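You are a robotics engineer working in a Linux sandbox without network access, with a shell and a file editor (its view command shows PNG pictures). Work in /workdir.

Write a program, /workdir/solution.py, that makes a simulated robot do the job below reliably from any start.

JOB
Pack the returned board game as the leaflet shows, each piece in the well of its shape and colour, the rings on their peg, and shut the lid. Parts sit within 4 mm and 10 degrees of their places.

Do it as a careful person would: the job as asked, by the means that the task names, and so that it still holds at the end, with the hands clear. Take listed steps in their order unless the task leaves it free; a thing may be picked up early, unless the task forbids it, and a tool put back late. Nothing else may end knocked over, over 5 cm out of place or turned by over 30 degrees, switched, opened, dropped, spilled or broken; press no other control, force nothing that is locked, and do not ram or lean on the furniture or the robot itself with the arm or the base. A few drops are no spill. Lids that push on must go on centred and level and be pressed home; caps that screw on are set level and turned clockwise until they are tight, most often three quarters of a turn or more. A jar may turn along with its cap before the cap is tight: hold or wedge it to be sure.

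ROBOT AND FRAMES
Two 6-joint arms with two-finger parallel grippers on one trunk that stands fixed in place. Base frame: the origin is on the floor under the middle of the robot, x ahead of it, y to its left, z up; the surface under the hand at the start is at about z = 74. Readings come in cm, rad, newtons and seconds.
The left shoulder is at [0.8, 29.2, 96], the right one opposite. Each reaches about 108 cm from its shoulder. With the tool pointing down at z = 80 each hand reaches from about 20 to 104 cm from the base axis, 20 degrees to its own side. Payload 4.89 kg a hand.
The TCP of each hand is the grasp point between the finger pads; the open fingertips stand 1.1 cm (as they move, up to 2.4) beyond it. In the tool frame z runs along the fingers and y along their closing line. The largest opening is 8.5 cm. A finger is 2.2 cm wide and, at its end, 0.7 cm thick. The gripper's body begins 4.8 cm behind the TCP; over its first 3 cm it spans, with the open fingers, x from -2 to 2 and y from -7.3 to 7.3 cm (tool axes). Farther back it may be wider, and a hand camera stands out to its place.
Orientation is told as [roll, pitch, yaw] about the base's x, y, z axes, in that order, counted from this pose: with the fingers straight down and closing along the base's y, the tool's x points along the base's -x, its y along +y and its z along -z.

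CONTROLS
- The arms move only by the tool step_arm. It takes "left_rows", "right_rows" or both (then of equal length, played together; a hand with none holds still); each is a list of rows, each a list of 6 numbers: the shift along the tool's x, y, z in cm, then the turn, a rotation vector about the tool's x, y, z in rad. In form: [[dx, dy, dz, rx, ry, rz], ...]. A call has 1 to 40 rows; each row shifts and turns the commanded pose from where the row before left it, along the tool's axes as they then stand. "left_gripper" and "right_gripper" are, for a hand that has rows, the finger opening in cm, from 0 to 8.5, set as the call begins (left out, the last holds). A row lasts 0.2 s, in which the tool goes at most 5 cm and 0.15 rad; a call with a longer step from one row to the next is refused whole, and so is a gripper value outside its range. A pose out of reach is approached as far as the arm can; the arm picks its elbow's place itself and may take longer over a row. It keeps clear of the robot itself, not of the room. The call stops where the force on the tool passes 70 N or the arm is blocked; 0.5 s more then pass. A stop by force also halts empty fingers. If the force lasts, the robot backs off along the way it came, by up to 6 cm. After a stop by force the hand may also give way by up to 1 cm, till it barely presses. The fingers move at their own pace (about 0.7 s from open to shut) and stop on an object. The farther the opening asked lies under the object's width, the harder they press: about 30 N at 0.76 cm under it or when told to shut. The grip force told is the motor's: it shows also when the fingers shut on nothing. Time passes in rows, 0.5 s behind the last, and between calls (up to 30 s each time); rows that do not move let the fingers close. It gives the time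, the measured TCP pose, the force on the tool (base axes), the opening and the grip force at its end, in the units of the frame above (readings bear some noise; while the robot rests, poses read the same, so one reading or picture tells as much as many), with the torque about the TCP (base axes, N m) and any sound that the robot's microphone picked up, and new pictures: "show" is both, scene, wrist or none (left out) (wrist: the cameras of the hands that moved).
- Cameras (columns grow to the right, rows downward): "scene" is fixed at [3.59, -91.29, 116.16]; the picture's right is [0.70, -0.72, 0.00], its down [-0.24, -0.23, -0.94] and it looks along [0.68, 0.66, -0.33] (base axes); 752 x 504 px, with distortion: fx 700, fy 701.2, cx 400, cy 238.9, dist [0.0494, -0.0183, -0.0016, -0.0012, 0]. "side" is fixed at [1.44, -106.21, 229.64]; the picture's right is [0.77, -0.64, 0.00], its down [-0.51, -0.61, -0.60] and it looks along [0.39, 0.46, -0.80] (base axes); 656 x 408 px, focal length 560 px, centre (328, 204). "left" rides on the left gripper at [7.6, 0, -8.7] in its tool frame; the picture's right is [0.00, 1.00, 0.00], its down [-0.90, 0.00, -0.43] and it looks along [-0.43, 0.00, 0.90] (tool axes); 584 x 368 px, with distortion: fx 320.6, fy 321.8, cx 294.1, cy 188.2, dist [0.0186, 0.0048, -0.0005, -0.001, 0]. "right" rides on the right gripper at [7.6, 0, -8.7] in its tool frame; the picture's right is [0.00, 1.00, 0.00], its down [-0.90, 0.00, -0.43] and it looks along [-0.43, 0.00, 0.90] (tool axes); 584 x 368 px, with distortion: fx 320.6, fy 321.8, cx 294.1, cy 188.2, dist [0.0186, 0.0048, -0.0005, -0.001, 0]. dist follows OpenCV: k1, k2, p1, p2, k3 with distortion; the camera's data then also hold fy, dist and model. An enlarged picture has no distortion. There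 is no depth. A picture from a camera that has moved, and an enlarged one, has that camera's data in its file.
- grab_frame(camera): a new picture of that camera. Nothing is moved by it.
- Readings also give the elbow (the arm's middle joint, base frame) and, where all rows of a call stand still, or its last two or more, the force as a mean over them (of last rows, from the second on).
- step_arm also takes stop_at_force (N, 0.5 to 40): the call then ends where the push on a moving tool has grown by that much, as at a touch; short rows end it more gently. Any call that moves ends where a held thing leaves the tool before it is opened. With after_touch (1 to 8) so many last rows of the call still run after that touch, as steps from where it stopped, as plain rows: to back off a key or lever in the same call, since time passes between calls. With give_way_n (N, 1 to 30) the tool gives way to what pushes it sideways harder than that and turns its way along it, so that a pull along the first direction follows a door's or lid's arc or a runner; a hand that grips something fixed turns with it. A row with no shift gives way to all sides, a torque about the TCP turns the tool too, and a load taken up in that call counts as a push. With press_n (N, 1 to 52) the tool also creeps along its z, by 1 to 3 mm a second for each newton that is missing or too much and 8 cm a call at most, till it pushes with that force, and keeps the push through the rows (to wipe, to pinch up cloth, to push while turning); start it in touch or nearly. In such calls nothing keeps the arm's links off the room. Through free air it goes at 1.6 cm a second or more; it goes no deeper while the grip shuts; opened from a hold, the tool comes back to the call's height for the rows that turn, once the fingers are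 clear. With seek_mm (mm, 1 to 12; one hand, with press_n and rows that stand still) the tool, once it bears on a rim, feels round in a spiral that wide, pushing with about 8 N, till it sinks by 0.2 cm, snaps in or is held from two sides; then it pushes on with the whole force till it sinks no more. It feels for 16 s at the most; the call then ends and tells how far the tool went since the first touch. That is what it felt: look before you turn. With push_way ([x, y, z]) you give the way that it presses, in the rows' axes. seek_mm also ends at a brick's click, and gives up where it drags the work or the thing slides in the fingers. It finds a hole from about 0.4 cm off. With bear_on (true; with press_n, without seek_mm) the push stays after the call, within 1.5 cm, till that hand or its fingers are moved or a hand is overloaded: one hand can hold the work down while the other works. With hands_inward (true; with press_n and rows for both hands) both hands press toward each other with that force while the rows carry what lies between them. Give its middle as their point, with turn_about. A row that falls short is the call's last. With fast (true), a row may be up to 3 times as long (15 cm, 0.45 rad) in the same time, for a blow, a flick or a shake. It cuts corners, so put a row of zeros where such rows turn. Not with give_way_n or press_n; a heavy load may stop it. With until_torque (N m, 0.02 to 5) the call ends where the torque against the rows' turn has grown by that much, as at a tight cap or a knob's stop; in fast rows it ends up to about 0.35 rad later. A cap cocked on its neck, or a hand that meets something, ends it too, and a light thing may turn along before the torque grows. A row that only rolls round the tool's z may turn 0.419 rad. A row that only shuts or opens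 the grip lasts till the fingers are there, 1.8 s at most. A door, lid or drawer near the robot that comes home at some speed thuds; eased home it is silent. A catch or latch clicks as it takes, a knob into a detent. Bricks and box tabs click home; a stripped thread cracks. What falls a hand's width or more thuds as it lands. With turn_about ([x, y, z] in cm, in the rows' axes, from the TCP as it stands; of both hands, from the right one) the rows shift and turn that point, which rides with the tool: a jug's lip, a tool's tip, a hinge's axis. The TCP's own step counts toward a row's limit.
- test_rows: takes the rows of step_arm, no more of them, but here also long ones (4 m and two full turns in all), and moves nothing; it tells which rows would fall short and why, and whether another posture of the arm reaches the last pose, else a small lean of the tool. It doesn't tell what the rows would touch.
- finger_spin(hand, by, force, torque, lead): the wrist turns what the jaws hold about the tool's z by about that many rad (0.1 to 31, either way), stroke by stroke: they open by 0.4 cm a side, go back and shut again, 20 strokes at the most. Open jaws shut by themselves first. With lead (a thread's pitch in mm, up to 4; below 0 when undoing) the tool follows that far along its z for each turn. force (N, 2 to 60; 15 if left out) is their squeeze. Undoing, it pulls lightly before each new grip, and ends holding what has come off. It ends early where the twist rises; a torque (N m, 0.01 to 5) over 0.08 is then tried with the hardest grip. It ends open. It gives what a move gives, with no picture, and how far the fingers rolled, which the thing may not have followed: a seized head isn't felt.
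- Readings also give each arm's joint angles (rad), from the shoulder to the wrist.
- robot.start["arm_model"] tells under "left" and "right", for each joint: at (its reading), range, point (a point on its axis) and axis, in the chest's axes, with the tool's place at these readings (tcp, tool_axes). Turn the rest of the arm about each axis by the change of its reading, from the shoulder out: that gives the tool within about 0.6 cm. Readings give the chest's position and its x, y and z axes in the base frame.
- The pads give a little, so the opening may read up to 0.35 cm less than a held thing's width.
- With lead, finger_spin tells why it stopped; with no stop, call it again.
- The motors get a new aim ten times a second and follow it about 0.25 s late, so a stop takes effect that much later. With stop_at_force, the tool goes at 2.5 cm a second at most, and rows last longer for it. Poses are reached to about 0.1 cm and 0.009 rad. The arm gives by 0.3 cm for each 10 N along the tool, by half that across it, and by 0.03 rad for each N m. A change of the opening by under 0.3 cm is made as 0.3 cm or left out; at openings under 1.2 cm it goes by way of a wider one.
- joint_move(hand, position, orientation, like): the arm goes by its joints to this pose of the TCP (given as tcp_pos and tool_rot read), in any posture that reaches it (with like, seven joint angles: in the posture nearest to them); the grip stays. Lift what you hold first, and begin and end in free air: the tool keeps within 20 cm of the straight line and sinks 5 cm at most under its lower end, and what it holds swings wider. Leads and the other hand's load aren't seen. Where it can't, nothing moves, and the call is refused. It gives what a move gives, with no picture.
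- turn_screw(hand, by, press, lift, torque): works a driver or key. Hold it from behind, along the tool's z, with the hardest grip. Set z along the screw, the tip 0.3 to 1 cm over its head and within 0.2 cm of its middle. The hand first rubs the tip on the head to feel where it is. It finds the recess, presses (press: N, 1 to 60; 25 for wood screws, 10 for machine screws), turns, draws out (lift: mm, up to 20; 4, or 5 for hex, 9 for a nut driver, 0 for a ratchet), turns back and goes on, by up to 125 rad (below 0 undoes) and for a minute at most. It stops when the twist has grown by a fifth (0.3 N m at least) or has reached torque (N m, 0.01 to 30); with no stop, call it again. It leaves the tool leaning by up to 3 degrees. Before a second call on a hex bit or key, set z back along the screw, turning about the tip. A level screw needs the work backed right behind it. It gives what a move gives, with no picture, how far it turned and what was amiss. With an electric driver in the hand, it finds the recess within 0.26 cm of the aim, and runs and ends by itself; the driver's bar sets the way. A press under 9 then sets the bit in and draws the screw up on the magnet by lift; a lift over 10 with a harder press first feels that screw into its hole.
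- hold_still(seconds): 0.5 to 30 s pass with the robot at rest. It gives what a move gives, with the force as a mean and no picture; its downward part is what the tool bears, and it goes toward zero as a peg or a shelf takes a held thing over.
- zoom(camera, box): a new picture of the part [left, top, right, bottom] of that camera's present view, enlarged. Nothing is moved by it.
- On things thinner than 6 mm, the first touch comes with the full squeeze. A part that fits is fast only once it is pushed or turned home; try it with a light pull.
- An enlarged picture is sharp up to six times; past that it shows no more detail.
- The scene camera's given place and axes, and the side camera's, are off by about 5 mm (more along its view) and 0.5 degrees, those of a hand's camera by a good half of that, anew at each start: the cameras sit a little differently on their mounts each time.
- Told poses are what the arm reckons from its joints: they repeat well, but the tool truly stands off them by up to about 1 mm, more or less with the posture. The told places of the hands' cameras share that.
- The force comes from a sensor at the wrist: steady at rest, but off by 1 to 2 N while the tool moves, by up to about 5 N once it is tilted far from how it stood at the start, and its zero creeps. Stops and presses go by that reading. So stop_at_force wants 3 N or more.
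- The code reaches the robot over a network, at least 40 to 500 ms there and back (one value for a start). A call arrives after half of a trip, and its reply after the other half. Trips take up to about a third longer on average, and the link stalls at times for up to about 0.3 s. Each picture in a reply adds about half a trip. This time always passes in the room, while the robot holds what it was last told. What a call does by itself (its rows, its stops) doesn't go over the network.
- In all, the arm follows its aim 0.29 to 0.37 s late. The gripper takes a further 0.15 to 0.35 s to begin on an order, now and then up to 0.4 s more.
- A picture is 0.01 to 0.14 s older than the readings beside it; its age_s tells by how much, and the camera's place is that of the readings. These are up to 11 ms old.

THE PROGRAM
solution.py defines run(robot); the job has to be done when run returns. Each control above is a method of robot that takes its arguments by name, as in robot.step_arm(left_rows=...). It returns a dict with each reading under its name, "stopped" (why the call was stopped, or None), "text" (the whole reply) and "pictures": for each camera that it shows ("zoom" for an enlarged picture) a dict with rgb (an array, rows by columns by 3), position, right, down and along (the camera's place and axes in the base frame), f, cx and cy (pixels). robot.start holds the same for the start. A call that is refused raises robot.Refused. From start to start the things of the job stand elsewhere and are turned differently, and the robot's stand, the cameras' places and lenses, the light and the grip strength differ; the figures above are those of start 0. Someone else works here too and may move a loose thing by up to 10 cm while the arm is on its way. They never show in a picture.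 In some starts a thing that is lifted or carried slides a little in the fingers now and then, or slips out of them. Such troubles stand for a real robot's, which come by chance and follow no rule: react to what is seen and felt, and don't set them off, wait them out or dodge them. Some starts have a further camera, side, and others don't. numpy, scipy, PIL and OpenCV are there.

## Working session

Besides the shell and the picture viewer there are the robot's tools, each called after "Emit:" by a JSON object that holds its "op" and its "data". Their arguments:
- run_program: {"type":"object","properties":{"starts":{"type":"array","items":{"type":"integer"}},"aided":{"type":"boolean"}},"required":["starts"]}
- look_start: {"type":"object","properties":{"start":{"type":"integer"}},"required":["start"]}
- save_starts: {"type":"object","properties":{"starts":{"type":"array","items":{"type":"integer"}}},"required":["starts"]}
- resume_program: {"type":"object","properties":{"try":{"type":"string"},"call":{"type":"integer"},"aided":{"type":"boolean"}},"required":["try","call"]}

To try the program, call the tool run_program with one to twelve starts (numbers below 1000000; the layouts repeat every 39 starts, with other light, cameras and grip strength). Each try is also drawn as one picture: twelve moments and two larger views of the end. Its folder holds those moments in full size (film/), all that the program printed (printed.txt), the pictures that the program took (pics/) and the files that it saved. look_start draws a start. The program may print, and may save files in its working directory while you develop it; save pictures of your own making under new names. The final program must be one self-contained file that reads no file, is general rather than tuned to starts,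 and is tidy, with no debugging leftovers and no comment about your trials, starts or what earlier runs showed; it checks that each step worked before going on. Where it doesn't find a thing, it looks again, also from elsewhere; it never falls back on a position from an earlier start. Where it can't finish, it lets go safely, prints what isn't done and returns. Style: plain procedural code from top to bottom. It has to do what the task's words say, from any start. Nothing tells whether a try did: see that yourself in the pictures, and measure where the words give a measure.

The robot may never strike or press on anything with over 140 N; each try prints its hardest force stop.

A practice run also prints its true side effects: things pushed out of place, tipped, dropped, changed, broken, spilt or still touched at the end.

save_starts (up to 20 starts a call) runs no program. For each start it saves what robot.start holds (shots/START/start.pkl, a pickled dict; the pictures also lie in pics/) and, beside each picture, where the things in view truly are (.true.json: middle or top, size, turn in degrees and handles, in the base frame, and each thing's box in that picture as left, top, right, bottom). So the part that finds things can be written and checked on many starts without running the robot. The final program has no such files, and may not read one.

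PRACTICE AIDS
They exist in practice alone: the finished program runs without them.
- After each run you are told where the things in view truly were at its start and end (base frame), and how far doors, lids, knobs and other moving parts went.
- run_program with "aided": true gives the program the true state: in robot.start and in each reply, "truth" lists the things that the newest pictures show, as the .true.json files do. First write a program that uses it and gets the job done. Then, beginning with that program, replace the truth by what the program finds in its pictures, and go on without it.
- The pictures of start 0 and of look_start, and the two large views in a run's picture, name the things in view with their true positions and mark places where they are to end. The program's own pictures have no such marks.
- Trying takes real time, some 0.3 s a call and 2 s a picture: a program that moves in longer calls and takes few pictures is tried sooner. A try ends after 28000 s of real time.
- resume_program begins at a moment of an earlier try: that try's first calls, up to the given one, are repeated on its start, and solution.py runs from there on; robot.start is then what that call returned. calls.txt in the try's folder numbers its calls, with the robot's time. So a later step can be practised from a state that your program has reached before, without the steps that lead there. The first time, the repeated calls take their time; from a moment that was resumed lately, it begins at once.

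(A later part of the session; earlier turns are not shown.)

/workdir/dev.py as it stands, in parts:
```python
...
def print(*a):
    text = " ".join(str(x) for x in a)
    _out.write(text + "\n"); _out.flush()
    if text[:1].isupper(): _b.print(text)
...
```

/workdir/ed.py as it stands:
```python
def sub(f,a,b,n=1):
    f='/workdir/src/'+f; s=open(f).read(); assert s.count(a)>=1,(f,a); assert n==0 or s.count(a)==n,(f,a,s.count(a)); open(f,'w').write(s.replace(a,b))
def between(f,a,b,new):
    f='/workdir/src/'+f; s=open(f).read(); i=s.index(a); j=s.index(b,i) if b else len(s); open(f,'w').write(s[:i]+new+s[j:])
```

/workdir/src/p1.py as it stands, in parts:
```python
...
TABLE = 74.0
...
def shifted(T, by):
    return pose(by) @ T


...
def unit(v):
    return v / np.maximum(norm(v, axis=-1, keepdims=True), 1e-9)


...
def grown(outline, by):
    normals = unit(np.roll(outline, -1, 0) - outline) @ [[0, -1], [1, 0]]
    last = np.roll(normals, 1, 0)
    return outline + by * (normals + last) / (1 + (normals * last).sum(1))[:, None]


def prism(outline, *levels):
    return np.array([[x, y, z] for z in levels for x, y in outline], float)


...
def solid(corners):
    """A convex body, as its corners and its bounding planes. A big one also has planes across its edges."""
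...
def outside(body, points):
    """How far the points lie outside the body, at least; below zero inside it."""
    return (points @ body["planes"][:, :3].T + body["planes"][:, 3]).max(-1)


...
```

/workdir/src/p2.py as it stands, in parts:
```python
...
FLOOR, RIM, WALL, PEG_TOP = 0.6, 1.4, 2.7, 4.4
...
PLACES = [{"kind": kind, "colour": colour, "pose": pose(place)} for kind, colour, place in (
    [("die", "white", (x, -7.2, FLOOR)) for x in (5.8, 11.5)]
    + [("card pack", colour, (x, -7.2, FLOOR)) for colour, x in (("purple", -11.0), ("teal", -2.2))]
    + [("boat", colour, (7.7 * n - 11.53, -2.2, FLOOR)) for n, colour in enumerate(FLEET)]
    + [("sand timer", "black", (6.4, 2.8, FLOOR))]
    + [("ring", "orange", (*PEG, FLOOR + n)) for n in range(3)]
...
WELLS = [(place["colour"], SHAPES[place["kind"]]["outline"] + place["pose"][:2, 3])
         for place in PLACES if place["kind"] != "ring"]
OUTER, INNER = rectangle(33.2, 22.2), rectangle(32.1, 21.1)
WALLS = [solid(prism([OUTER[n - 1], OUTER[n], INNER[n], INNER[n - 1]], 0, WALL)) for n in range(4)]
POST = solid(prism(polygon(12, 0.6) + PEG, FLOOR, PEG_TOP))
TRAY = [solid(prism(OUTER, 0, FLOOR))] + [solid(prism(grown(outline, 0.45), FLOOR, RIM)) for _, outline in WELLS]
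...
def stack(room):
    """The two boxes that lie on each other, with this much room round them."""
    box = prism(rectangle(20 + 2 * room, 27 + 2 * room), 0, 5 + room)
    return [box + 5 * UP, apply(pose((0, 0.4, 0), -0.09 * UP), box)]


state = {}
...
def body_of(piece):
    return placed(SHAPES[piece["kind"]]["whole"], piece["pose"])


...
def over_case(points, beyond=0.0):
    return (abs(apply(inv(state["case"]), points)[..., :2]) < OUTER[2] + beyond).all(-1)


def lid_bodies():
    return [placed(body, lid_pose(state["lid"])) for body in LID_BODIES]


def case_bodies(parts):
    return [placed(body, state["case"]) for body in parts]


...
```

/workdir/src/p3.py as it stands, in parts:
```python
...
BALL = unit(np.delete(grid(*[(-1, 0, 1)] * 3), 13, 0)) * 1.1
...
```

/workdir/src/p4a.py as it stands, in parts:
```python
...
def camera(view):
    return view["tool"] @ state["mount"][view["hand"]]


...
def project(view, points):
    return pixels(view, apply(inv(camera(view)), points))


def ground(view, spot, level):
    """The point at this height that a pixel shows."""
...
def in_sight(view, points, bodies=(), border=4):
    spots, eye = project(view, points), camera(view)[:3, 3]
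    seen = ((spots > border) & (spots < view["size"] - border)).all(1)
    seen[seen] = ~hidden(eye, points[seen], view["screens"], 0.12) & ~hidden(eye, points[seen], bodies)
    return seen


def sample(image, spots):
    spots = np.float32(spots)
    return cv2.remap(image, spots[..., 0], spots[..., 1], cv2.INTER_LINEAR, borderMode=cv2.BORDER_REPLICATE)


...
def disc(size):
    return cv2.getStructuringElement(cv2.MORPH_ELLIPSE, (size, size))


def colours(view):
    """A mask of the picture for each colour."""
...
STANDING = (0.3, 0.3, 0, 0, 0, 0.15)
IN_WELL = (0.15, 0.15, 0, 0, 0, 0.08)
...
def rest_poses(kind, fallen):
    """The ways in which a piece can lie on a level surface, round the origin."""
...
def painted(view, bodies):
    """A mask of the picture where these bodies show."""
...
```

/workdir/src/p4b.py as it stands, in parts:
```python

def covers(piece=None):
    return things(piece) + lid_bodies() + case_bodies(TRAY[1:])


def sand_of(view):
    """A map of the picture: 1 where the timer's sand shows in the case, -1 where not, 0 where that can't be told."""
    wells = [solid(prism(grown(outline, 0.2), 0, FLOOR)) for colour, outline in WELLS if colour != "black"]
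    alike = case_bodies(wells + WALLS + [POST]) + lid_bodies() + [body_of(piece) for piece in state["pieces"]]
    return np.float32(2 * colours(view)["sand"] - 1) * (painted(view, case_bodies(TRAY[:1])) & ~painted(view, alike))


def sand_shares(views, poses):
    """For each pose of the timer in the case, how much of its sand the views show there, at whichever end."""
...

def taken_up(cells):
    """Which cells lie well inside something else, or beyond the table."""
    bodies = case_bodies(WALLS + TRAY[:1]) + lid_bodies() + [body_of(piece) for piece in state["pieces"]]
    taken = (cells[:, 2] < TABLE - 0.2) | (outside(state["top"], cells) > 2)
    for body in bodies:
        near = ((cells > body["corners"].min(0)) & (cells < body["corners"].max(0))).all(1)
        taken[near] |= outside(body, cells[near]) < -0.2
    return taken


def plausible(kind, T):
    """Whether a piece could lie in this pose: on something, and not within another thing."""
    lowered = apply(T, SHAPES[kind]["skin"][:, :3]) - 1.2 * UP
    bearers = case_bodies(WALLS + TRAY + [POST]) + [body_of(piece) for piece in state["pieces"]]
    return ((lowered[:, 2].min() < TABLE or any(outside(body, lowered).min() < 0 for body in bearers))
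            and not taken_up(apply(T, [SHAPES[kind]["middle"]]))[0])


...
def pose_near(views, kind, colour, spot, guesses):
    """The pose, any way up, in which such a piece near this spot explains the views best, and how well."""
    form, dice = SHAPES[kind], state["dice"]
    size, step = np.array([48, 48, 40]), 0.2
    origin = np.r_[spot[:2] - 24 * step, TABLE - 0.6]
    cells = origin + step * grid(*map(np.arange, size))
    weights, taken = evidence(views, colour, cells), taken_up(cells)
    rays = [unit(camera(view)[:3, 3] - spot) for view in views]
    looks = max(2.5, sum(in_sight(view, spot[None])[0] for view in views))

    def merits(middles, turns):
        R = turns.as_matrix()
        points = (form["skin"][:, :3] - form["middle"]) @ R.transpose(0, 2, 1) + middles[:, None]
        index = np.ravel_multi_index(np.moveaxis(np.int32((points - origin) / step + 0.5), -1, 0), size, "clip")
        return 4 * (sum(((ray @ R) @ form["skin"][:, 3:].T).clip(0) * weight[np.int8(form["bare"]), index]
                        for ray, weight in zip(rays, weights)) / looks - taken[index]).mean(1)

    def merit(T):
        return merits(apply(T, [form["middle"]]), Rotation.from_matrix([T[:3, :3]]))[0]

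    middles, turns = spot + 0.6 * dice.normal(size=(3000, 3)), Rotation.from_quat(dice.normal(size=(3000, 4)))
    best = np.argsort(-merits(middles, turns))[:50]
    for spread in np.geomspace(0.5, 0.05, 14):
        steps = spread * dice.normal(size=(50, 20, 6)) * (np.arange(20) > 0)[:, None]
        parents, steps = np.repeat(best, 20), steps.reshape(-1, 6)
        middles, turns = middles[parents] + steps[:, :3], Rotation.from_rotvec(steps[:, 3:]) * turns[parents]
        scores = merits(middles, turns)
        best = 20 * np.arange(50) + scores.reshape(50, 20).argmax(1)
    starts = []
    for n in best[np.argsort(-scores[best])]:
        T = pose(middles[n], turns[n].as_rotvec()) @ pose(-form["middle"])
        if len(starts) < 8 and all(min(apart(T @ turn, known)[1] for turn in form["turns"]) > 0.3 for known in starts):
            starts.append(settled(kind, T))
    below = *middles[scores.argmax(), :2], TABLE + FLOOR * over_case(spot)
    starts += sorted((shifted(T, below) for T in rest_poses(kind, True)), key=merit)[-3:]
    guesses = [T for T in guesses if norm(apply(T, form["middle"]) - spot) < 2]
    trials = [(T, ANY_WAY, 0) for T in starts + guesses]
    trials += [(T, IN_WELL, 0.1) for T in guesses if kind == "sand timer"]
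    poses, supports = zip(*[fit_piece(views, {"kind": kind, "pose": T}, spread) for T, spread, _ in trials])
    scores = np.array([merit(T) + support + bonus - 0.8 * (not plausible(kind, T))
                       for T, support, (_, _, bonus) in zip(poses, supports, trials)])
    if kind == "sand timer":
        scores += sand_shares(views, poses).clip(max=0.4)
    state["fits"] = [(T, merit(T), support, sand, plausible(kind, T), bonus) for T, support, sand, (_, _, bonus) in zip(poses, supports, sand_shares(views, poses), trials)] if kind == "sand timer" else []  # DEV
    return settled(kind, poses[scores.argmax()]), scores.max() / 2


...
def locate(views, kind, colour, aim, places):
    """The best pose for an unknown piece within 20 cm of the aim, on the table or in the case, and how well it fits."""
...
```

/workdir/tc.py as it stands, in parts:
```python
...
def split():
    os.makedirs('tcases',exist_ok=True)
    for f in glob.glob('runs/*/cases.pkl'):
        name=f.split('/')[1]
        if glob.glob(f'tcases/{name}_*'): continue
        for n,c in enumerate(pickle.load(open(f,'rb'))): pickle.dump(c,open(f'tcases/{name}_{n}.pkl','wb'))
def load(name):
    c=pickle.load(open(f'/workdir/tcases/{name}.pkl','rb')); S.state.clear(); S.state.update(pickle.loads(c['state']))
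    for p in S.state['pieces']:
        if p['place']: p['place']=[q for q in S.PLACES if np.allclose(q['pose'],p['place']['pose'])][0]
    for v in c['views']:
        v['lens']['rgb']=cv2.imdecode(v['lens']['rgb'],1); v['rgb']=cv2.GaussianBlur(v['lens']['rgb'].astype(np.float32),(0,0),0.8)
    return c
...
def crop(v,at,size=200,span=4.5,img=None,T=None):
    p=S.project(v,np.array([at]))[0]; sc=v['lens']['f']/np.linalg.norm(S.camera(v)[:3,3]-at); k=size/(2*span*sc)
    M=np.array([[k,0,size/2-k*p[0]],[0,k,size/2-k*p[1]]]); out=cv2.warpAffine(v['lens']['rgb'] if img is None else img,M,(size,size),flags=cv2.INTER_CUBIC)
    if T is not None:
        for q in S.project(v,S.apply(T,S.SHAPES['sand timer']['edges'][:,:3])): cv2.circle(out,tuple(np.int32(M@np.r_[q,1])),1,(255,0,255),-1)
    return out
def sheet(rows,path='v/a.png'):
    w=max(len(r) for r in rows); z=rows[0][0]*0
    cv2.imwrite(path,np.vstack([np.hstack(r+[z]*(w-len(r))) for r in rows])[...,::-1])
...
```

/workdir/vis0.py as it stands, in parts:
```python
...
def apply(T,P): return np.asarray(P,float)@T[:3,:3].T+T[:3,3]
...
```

View /workdir/v/a.png

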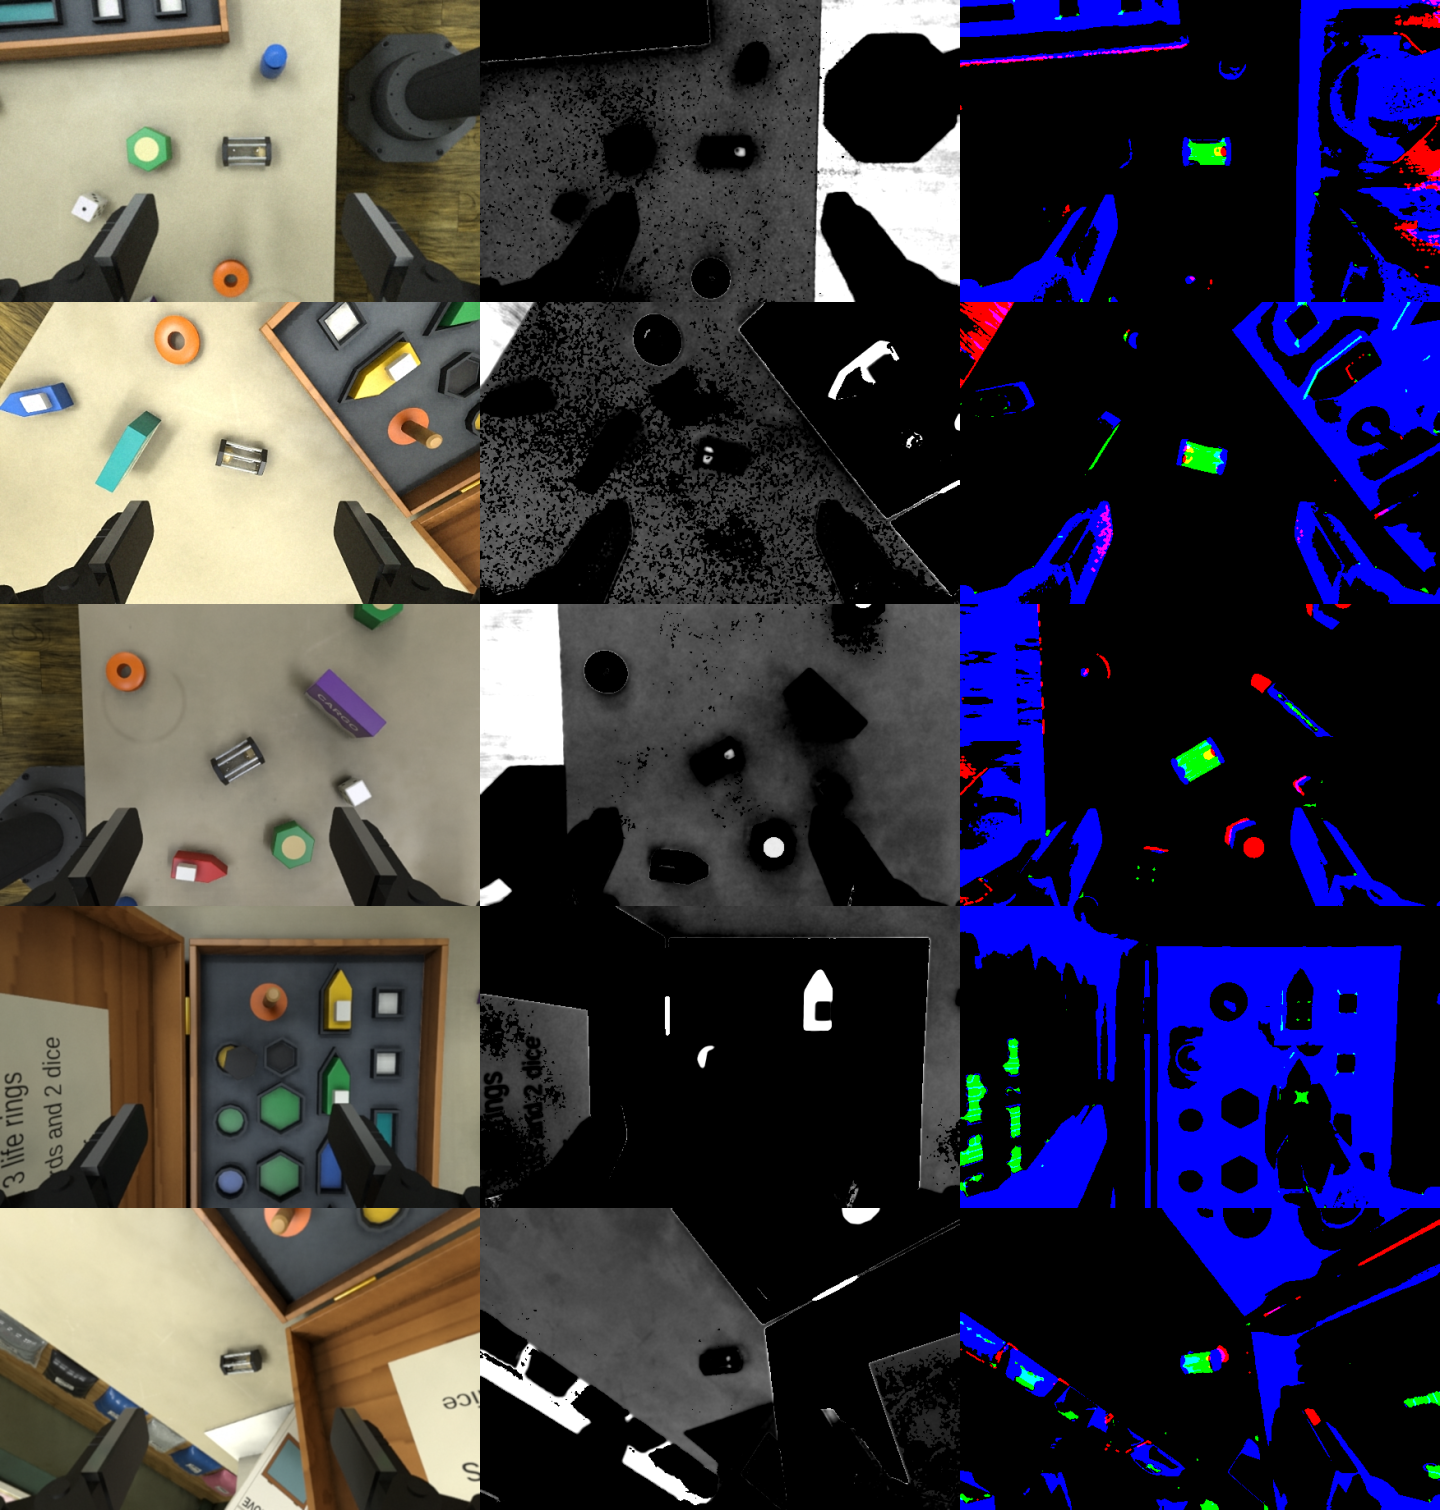

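```bash
cd /workdir; cp -r src src_v10b; cat ed.py; cat > z1.py <<'E'
from ed import *
between('p4b.py','def sand_of(view):','def taken_up(cells):','''def timer_signs(view):
    """Masks of the picture for the timer's posts and for its sand, without the known things that look like them."""
    wells = [solid(prism(grown(outline, 0.2), 0, FLOOR)) for colour, outline in WELLS if colour != "black"]
    alike = painted(view, state["scenery"] + lid_bodies() + [body_of(piece) for piece in state["pieces"]])
    masks = colours(view)
    return masks["posts"] & ~alike, masks["sand"] & ~alike & ~painted(view, case_bodies(wells + WALLS + [POST]))


def sampled(view, image, cells):
    return sample(np.float32(image), project(view, cells).reshape(-1, 40, 2)).reshape(len(cells), -1).T


def over_floor(view, cells):
    """Which cells show against what lies beyond the table's edge."""
    eye = camera(view)[:3, 3]
    return outside(state["top"], eye + (cells - eye) * (TABLE - eye[2]) / (cells - eye)[:, 2:].clip(max=-1)) > -1


def evidence(views, colour, cells):
    """For each view and cell, how much speaks for a coloured and for a bare part of an unknown piece of this colour.

    It runs from -1 to 1, and is 0 out of sight. In the dark case a die shows by its lightness.
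    """
    alike = [body_of(piece) for piece in state["pieces"] if colour in ("white", "black", piece["colour"])]
    alike += state["scenery"] + case_bodies([solid(prism(grown(outline, 0.1), 0, FLOOR))
                                             for own, outline in WELLS if own == colour != "black"])
    if colour in ("red", "orange", "yellow", "black"):
        alike += case_bodies(WALLS + [POST]) + lid_bodies()
    weights = []
    for view in views:
        masks, known = colours(view), painted(view, alike)
        shown, inside = masks[colour], painted(view, case_bodies([solid(prism(INNER, FLOOR, WALL))]))
        if colour == "white":
            shown = np.where(inside, masks["light"], shown)
        if colour == "black":
            own = np.where(masks["dark"] | inside & masks["grey"], np.where(known | inside, 0.25, 1), -1)
            posts, sand = timer_signs(view)
            size = int(1.2 * view["lens"]["f"] / (camera(view)[2, 3] - TABLE)) | 1
            bare = np.where(posts | cv2.dilate(np.uint8(sand), disc(size)), 1, np.where(masks["posts"], 0.25, -0.3))
        else:
            own = np.where(shown, np.where(known, 0.25, 1), -1)
            bare = np.interp(own, [-1, 0.25, 1], [0.3, 0, -1])
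        both = sampled(view, np.dstack([own, bare]), cells).clip(max=np.where(over_floor(view, cells), 0.25, 1))
        weights.append(both * in_sight(view, cells, covers()))
    return np.array(weights)


def timer_cues(views, spot, cells):
    """For each cell, how clearly the timer's sand shows there; and a matrix that tells, for each direction,
    how far the posts that show round the spot run across it."""
    hits, across = 0, np.zeros((3, 3))
    for view in views:
        posts, sand = timer_signs(view)
        hits += sampled(view, sand, cells)[0] * in_sight(view, cells, covers()) * ~over_floor(view, cells)
        rows, columns = np.nonzero(colours(view)["posts"] & painted(view, [solid(spot + 1.3 * BALL)]))
        if len(rows) > 30:
            slopes = np.stack(np.gradient(view["rgb"].min(2))[::-1], -1)[rows, columns]
            strengths, ways = np.linalg.eigh(slopes.T @ slopes)
            ends = [ground(view, [columns.mean(), rows.mean()] + n * ways[:, 0], TABLE) for n in (-5, 5)]
            normal = unit(np.cross(*(ends - camera(view)[:3, 3])))
            across += np.outer(normal, normal) * (1 - 3 * strengths[0] / strengths[1]).clip(0)
    return hits, across


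''')
sub('p4b.py','''    looks = max(2.5, sum(in_sight(view, spot[None])[0] for view in views))

    def merits(middles, turns):
        R = turns.as_matrix()
        points = (form["skin"][:, :3] - form["middle"]) @ R.transpose(0, 2, 1) + middles[:, None]
        index = np.ravel_multi_index(np.moveaxis(np.int32((points - origin) / step + 0.5), -1, 0), size, "clip")
        return 4 * (sum(((ray @ R) @ form["skin"][:, 3:].T).clip(0) * weight[np.int8(form["bare"]), index]
                        for ray, weight in zip(rays, weights)) / looks - taken[index]).mean(1)
''','''    looks = max(2.5, sum(in_sight(view, spot[None])[0] for view in views))
    if kind == "sand timer":
        sand, across = timer_cues(views, spot, cells)
        sand = uniform_filter(sand.reshape(size), 3).ravel()

    def cell_of(points):
        return np.ravel_multi_index(np.moveaxis(np.int32((points - origin) / step + 0.5), -1, 0), size, "clip")

    def merits(middles, turns):
        R = turns.as_matrix()
        index = cell_of((form["skin"][:, :3] - form["middle"]) @ R.transpose(0, 2, 1) + middles[:, None])
        total = 4 * (sum(((ray @ R) @ form["skin"][:, 3:].T).clip(0) * weight[np.int8(form["bare"]), index]
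                         for ray, weight in zip(rays, weights)) / looks - taken[index]).mean(1)
        if kind != "sand timer":
            return total
        axes = R[:, :, 2]
        hits = np.maximum(*(sand[cell_of(middles + end * axes)] for end in (-1.1, 1.1)))
        askew = np.sqrt((axes @ across * axes).sum(1).clip(0) / max(1, np.trace(across)))
        return PAR[0] * total + PAR[1] * np.tanh(hits / 1.5) - PAR[2] * askew.clip(max=PAR[3])
''')
sub('p4b.py','''    if kind == "sand timer":
        scores += sand_shares(views, poses).clip(max=0.4)
    state["fits"] = [(T, merit(T), support, sand, plausible(kind, T), bonus) for T, support, sand, (_, _, bonus) in zip(poses, supports, sand_shares(views, poses), trials)] if kind == "sand timer" else []  # DEV
''','''    state["fits"] = [(T, merit(T), support, plausible(kind, T), bonus) for T, support, (_, _, bonus) in zip(poses, supports, trials)]  # DEV
''')
sub('p4b.py','def covers(piece=None):','PAR = [0.6, 0.4, 1.0, 0.4]\n\n\ndef covers(piece=None):')
E
python3 z1.py; cat > y5.py <<'E'
from tc import *
import time,multiprocessing as mp
K=pickle.load(open('tkinds.pkl','rb'))
def one(o):
    c=load(o[1]); t=c['truth']; p=np.array(t['centre']); t0=time.time()
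    T,s=S.locate(c['views'],'sand timer','black',c['aim'],[S.PLACES[8]])
    return o,s,np.linalg.norm(S.apply(T,[0,0,2.2])-p),np.degrees(np.arccos(np.clip(T[2,2],-1,1)))-t['tilt'],time.time()-t0,T
if __name__=='__main__':
    sel=sys.argv[1]
    if len(sys.argv)>2: S.PAR[:]=eval(sys.argv[2])
    if sel=='all': todo=K
    elif sel=='hard': todo=[o for n,o in enumerate(K) if o[0]=='absent' or o[4]<0.45 or o[5]>0.55 or n%14==0]
    else: todo=[o for o in K if o[1][9:] in sel.split(',') or o[0]==sel]
    R=mp.Pool(2).map(one,todo,1); pickle.dump(R,open('tres.pkl','wb'))
    for k in sorted({o[0] for o in todo}):
        r=[x for x in R if x[0][0]==k]; bad=[x for x in r if x[2]>0.3 or abs(x[3])>8 or x[1]<0.5]
        print(k,len(r),'scores',np.percentile([x[1] for x in r],[0,10,50,100]).round(2),'bad',len(bad),'time',round(np.mean([x[4] for x in r]),1))
        print('  '+' '.join(f"{x[0][1][9:]}:{x[1]:.2f}/{x[2]:.1f}/{x[3]:.0f}" for x in bad))
E
export OMP_NUM_THREADS=1; time python3 y5.py hard
```

```text
def sub(f,a,b,n=1):
    f='/workdir/src/'+f; s=open(f).read(); assert s.count(a)>=1,(f,a); assert n==0 or s.count(a)==n,(f,a,s.count(a)); open(f,'w').write(s.replace(a,b))
def between(f,a,b,new):
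    f='/workdir/src/'+f; s=open(f).read(); i=s.index(a); j=s.index(b,i) if b else len(s); open(f,'w').write(s[:i]+new+s[j:])
absent 12 scores [0.12 0.14 0.19 0.45] bad 12 time 12.5
  2_7:0.12/17.3/19 2_9:0.13/25.5/133 6_6:0.45/44.0/-4 6_8:0.34/44.4/5 7_11:0.35/23.6/-4 7_12:0.19/40.7/71 7_13:0.41/23.6/-16 7_14:0.19/40.3/-71 9_11:0.16/31.0/-84 9_12:0.19/26.8/-90 9_14:0.16/30.9/-85 9_15:0.22/41.8/-15
case_lying 21 scores [0.55 0.66 0.72 0.8 ] bad 1 time 9.3
  108_8:0.55/0.3/-1
case_up 8 scores [0.25 0.26 0.63 0.67] bad 3 time 21.1
  2_6:0.34/0.5/3 2_8:0.25/1.0/2 2_10:0.26/0.4/3
table_lying 12 scores [0.24 0.38 0.71 0.76] bad 2 time 5.7
  6_7:0.35/2.9/-63 6_9:0.24/2.9/-66
real	4m59.559s
user	8m54.904s
sys	0m28.045s
```

```bash
cd /workdir; cat > y6.py <<'E'
from tc import *
R={x[0][1][9:]:x for x in pickle.load(open('tres.pkl','rb'))}; rows=[]
for n in sys.argv[1:]:
    x=R[n]; c=load(x[0][1]); T=x[5]; at=S.apply(T,[0,0,2.2]); V=c['views'][:4]
    rows.append([crop(v,at,180,T=T if k%2 else None) for v in V[:4] for k in (0,1)])
    T2,s=S.pose_near(c['views'],'sand timer','black',at,[]); print(n,S.apply(np.linalg.inv(S.state['case']),at).round(1),round(s,2),[(round(f[1],2),round(f[2],2),bool(f[3])) for f in sorted(S.state['fits'],key=lambda f:-f[1]-f[2])[:3]])
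sheet(rows)
E
OMP_NUM_THREADS=1 python3 y6.py 2_6 2_8 2_10 6_6 7_13 6_7 108_8
```

```text
2_6 [6.1 6.3 3.2] 0.31 [(np.float64(0.31), np.float64(0.32), True), (np.float64(0.3), np.float64(0.31), True), (np.float64(0.28), np.float64(0.29), True)]
2_8 [5.6 7.2 3. ] 0.24 [(np.float64(0.06), np.float64(0.43), True), (np.float64(0.09), np.float64(0.39), True), (np.float64(0.09), np.float64(0.38), True)]
2_10 [6.2 6.6 3.2] 0.33 [(np.float64(0.02), np.float64(0.63), True), (np.float64(0.05), np.float64(0.55), True), (np.float64(0.03), np.float64(0.44), True)]
6_6 [-16.8  10.7   2.6] 0.44 [(np.float64(0.55), np.float64(0.34), True), (np.float64(0.56), np.float64(0.29), True), (np.float64(0.53), np.float64(0.31), True)]
7_13 [-16.9  10.8   1.4] 0.4 [(np.float64(0.55), np.float64(0.25), True), (np.float64(0.51), np.float64(0.27), True), (np.float64(0.54), np.float64(0.23), True)]
6_7 [23.  -1.9  2.3] 0.32 [(np.float64(0.11), np.float64(0.53), True), (np.float64(0.13), np.float64(0.51), True), (np.float64(0.08), np.float64(0.52), True)]
108_8 [-1.3  5.6  2.2] 0.64 [(np.float64(0.57), np.float64(0.71), True), (np.float64(0.58), np.float64(0.5), True), (np.float64(0.58), np.float64(0.5), True)]
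```

View /workdir/v/a.png

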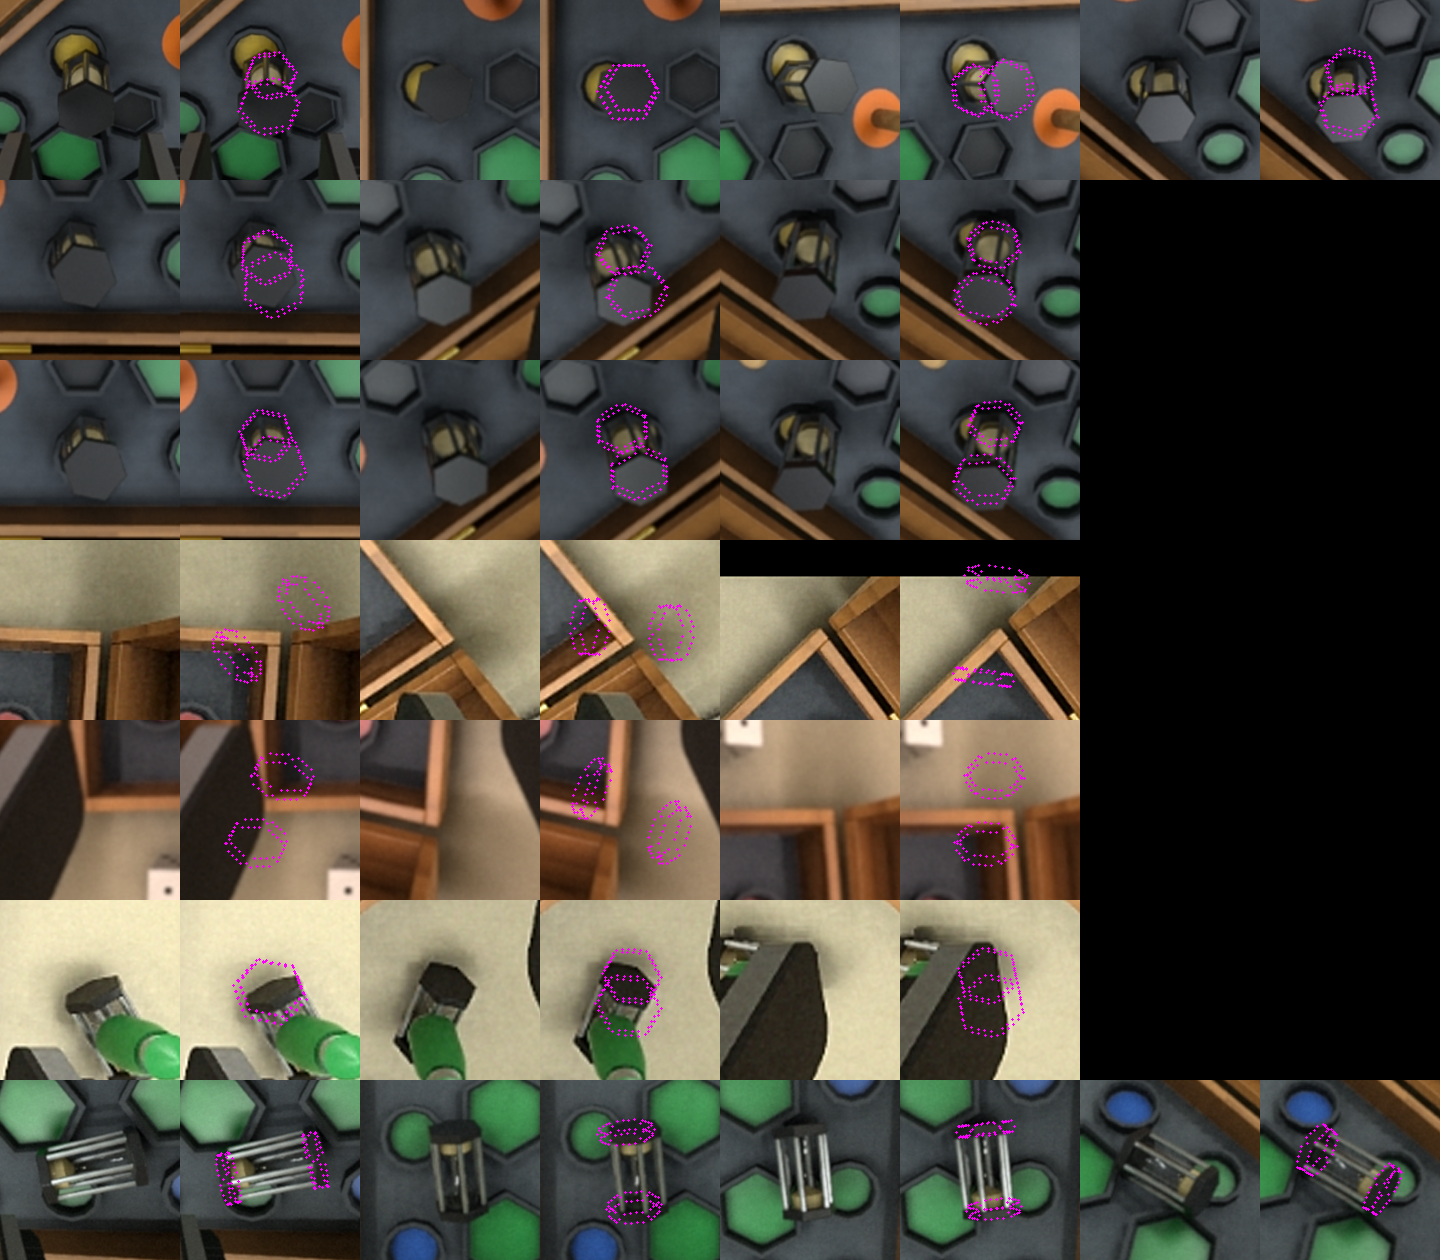

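```bash
cd /workdir; cat > z2.py <<'E'
from ed import *
between('p4b.py','def timer_signs(view):','def sampled(','''def widened(view, mask, by):
    return cv2.dilate(np.uint8(mask), disc(int(2 * by * view["lens"]["f"] / (camera(view)[2, 3] - TABLE)) | 1)) > 0


def timer_signs(view):
    """Masks of the picture for the timer's posts and for its sand, without the known things that look like them."""
    masks = colours(view)
    alike = painted(view, state["scenery"] + lid_bodies() + [body_of(piece) for piece in state["pieces"]])
    posts, wood = masks["posts"] & ~alike, painted(view, case_bodies(WALLS + [POST]))
    return posts, masks["sand"] & ~alike & ~wood & (painted(view, case_bodies(TRAY[:1])) | widened(view, posts, 0.4))


''')
sub('p4b.py','''            size = int(1.2 * view["lens"]["f"] / (camera(view)[2, 3] - TABLE)) | 1
            bare = np.where(posts | cv2.dilate(np.uint8(sand), disc(size)), 1, np.where(masks["posts"], 0.25, -0.3))
''','''            bare = np.where(posts | widened(view, sand, 0.6), 1, np.where(masks["posts"], 0.25, -0.3))
''')
sub('p4b.py','''        posts, sand = timer_signs(view)
        hits += sampled(view, sand, cells)[0]''','''        hits += sampled(view, timer_signs(view)[1], cells)[0]''')
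sub('p4b.py','''    trials += [(T, IN_WELL, 0.1) for T in guesses if kind == "sand timer"]
''','''    if kind == "sand timer":
        levels = (FLOOR, RIM) if over_case(spot) else (0,)
        guesses += [shifted(T, (*below[:2], TABLE + level)) for T in rest_poses(kind, False) for level in levels]
        trials += [(T, STANDING, 0.1) for T in guesses]
''')
E
python3 z2.py; export OMP_NUM_THREADS=1; time python3 y5.py hard
```

```text
absent 12 scores [0.18 0.27 0.31 0.44] bad 12 time 13.2
  2_7:0.44/0.2/0 2_9:0.40/0.5/1 6_6:0.27/22.8/-17 6_8:0.31/23.4/-21 7_11:0.34/40.2/-31 7_12:0.33/41.9/-16 7_13:0.32/39.6/-42 7_14:0.31/41.8/-24 9_11:0.37/31.6/-50 9_12:0.28/28.8/-24 9_14:0.18/31.1/-90 9_15:0.31/29.1/-28
case_lying 21 scores [0.64 0.66 0.71 0.8 ] bad 1 time 8.6
  9_0:0.64/0.4/9
case_up 8 scores [0.62 0.63 0.67 0.72] bad 0 time 15.0
  
table_lying 12 scores [0.35 0.41 0.71 0.76] bad 2 time 5.6
  6_7:0.39/21.8/-20 6_9:0.35/21.9/-25
real	4m29.497s
user	8m9.598s
sys	0m25.648s
```

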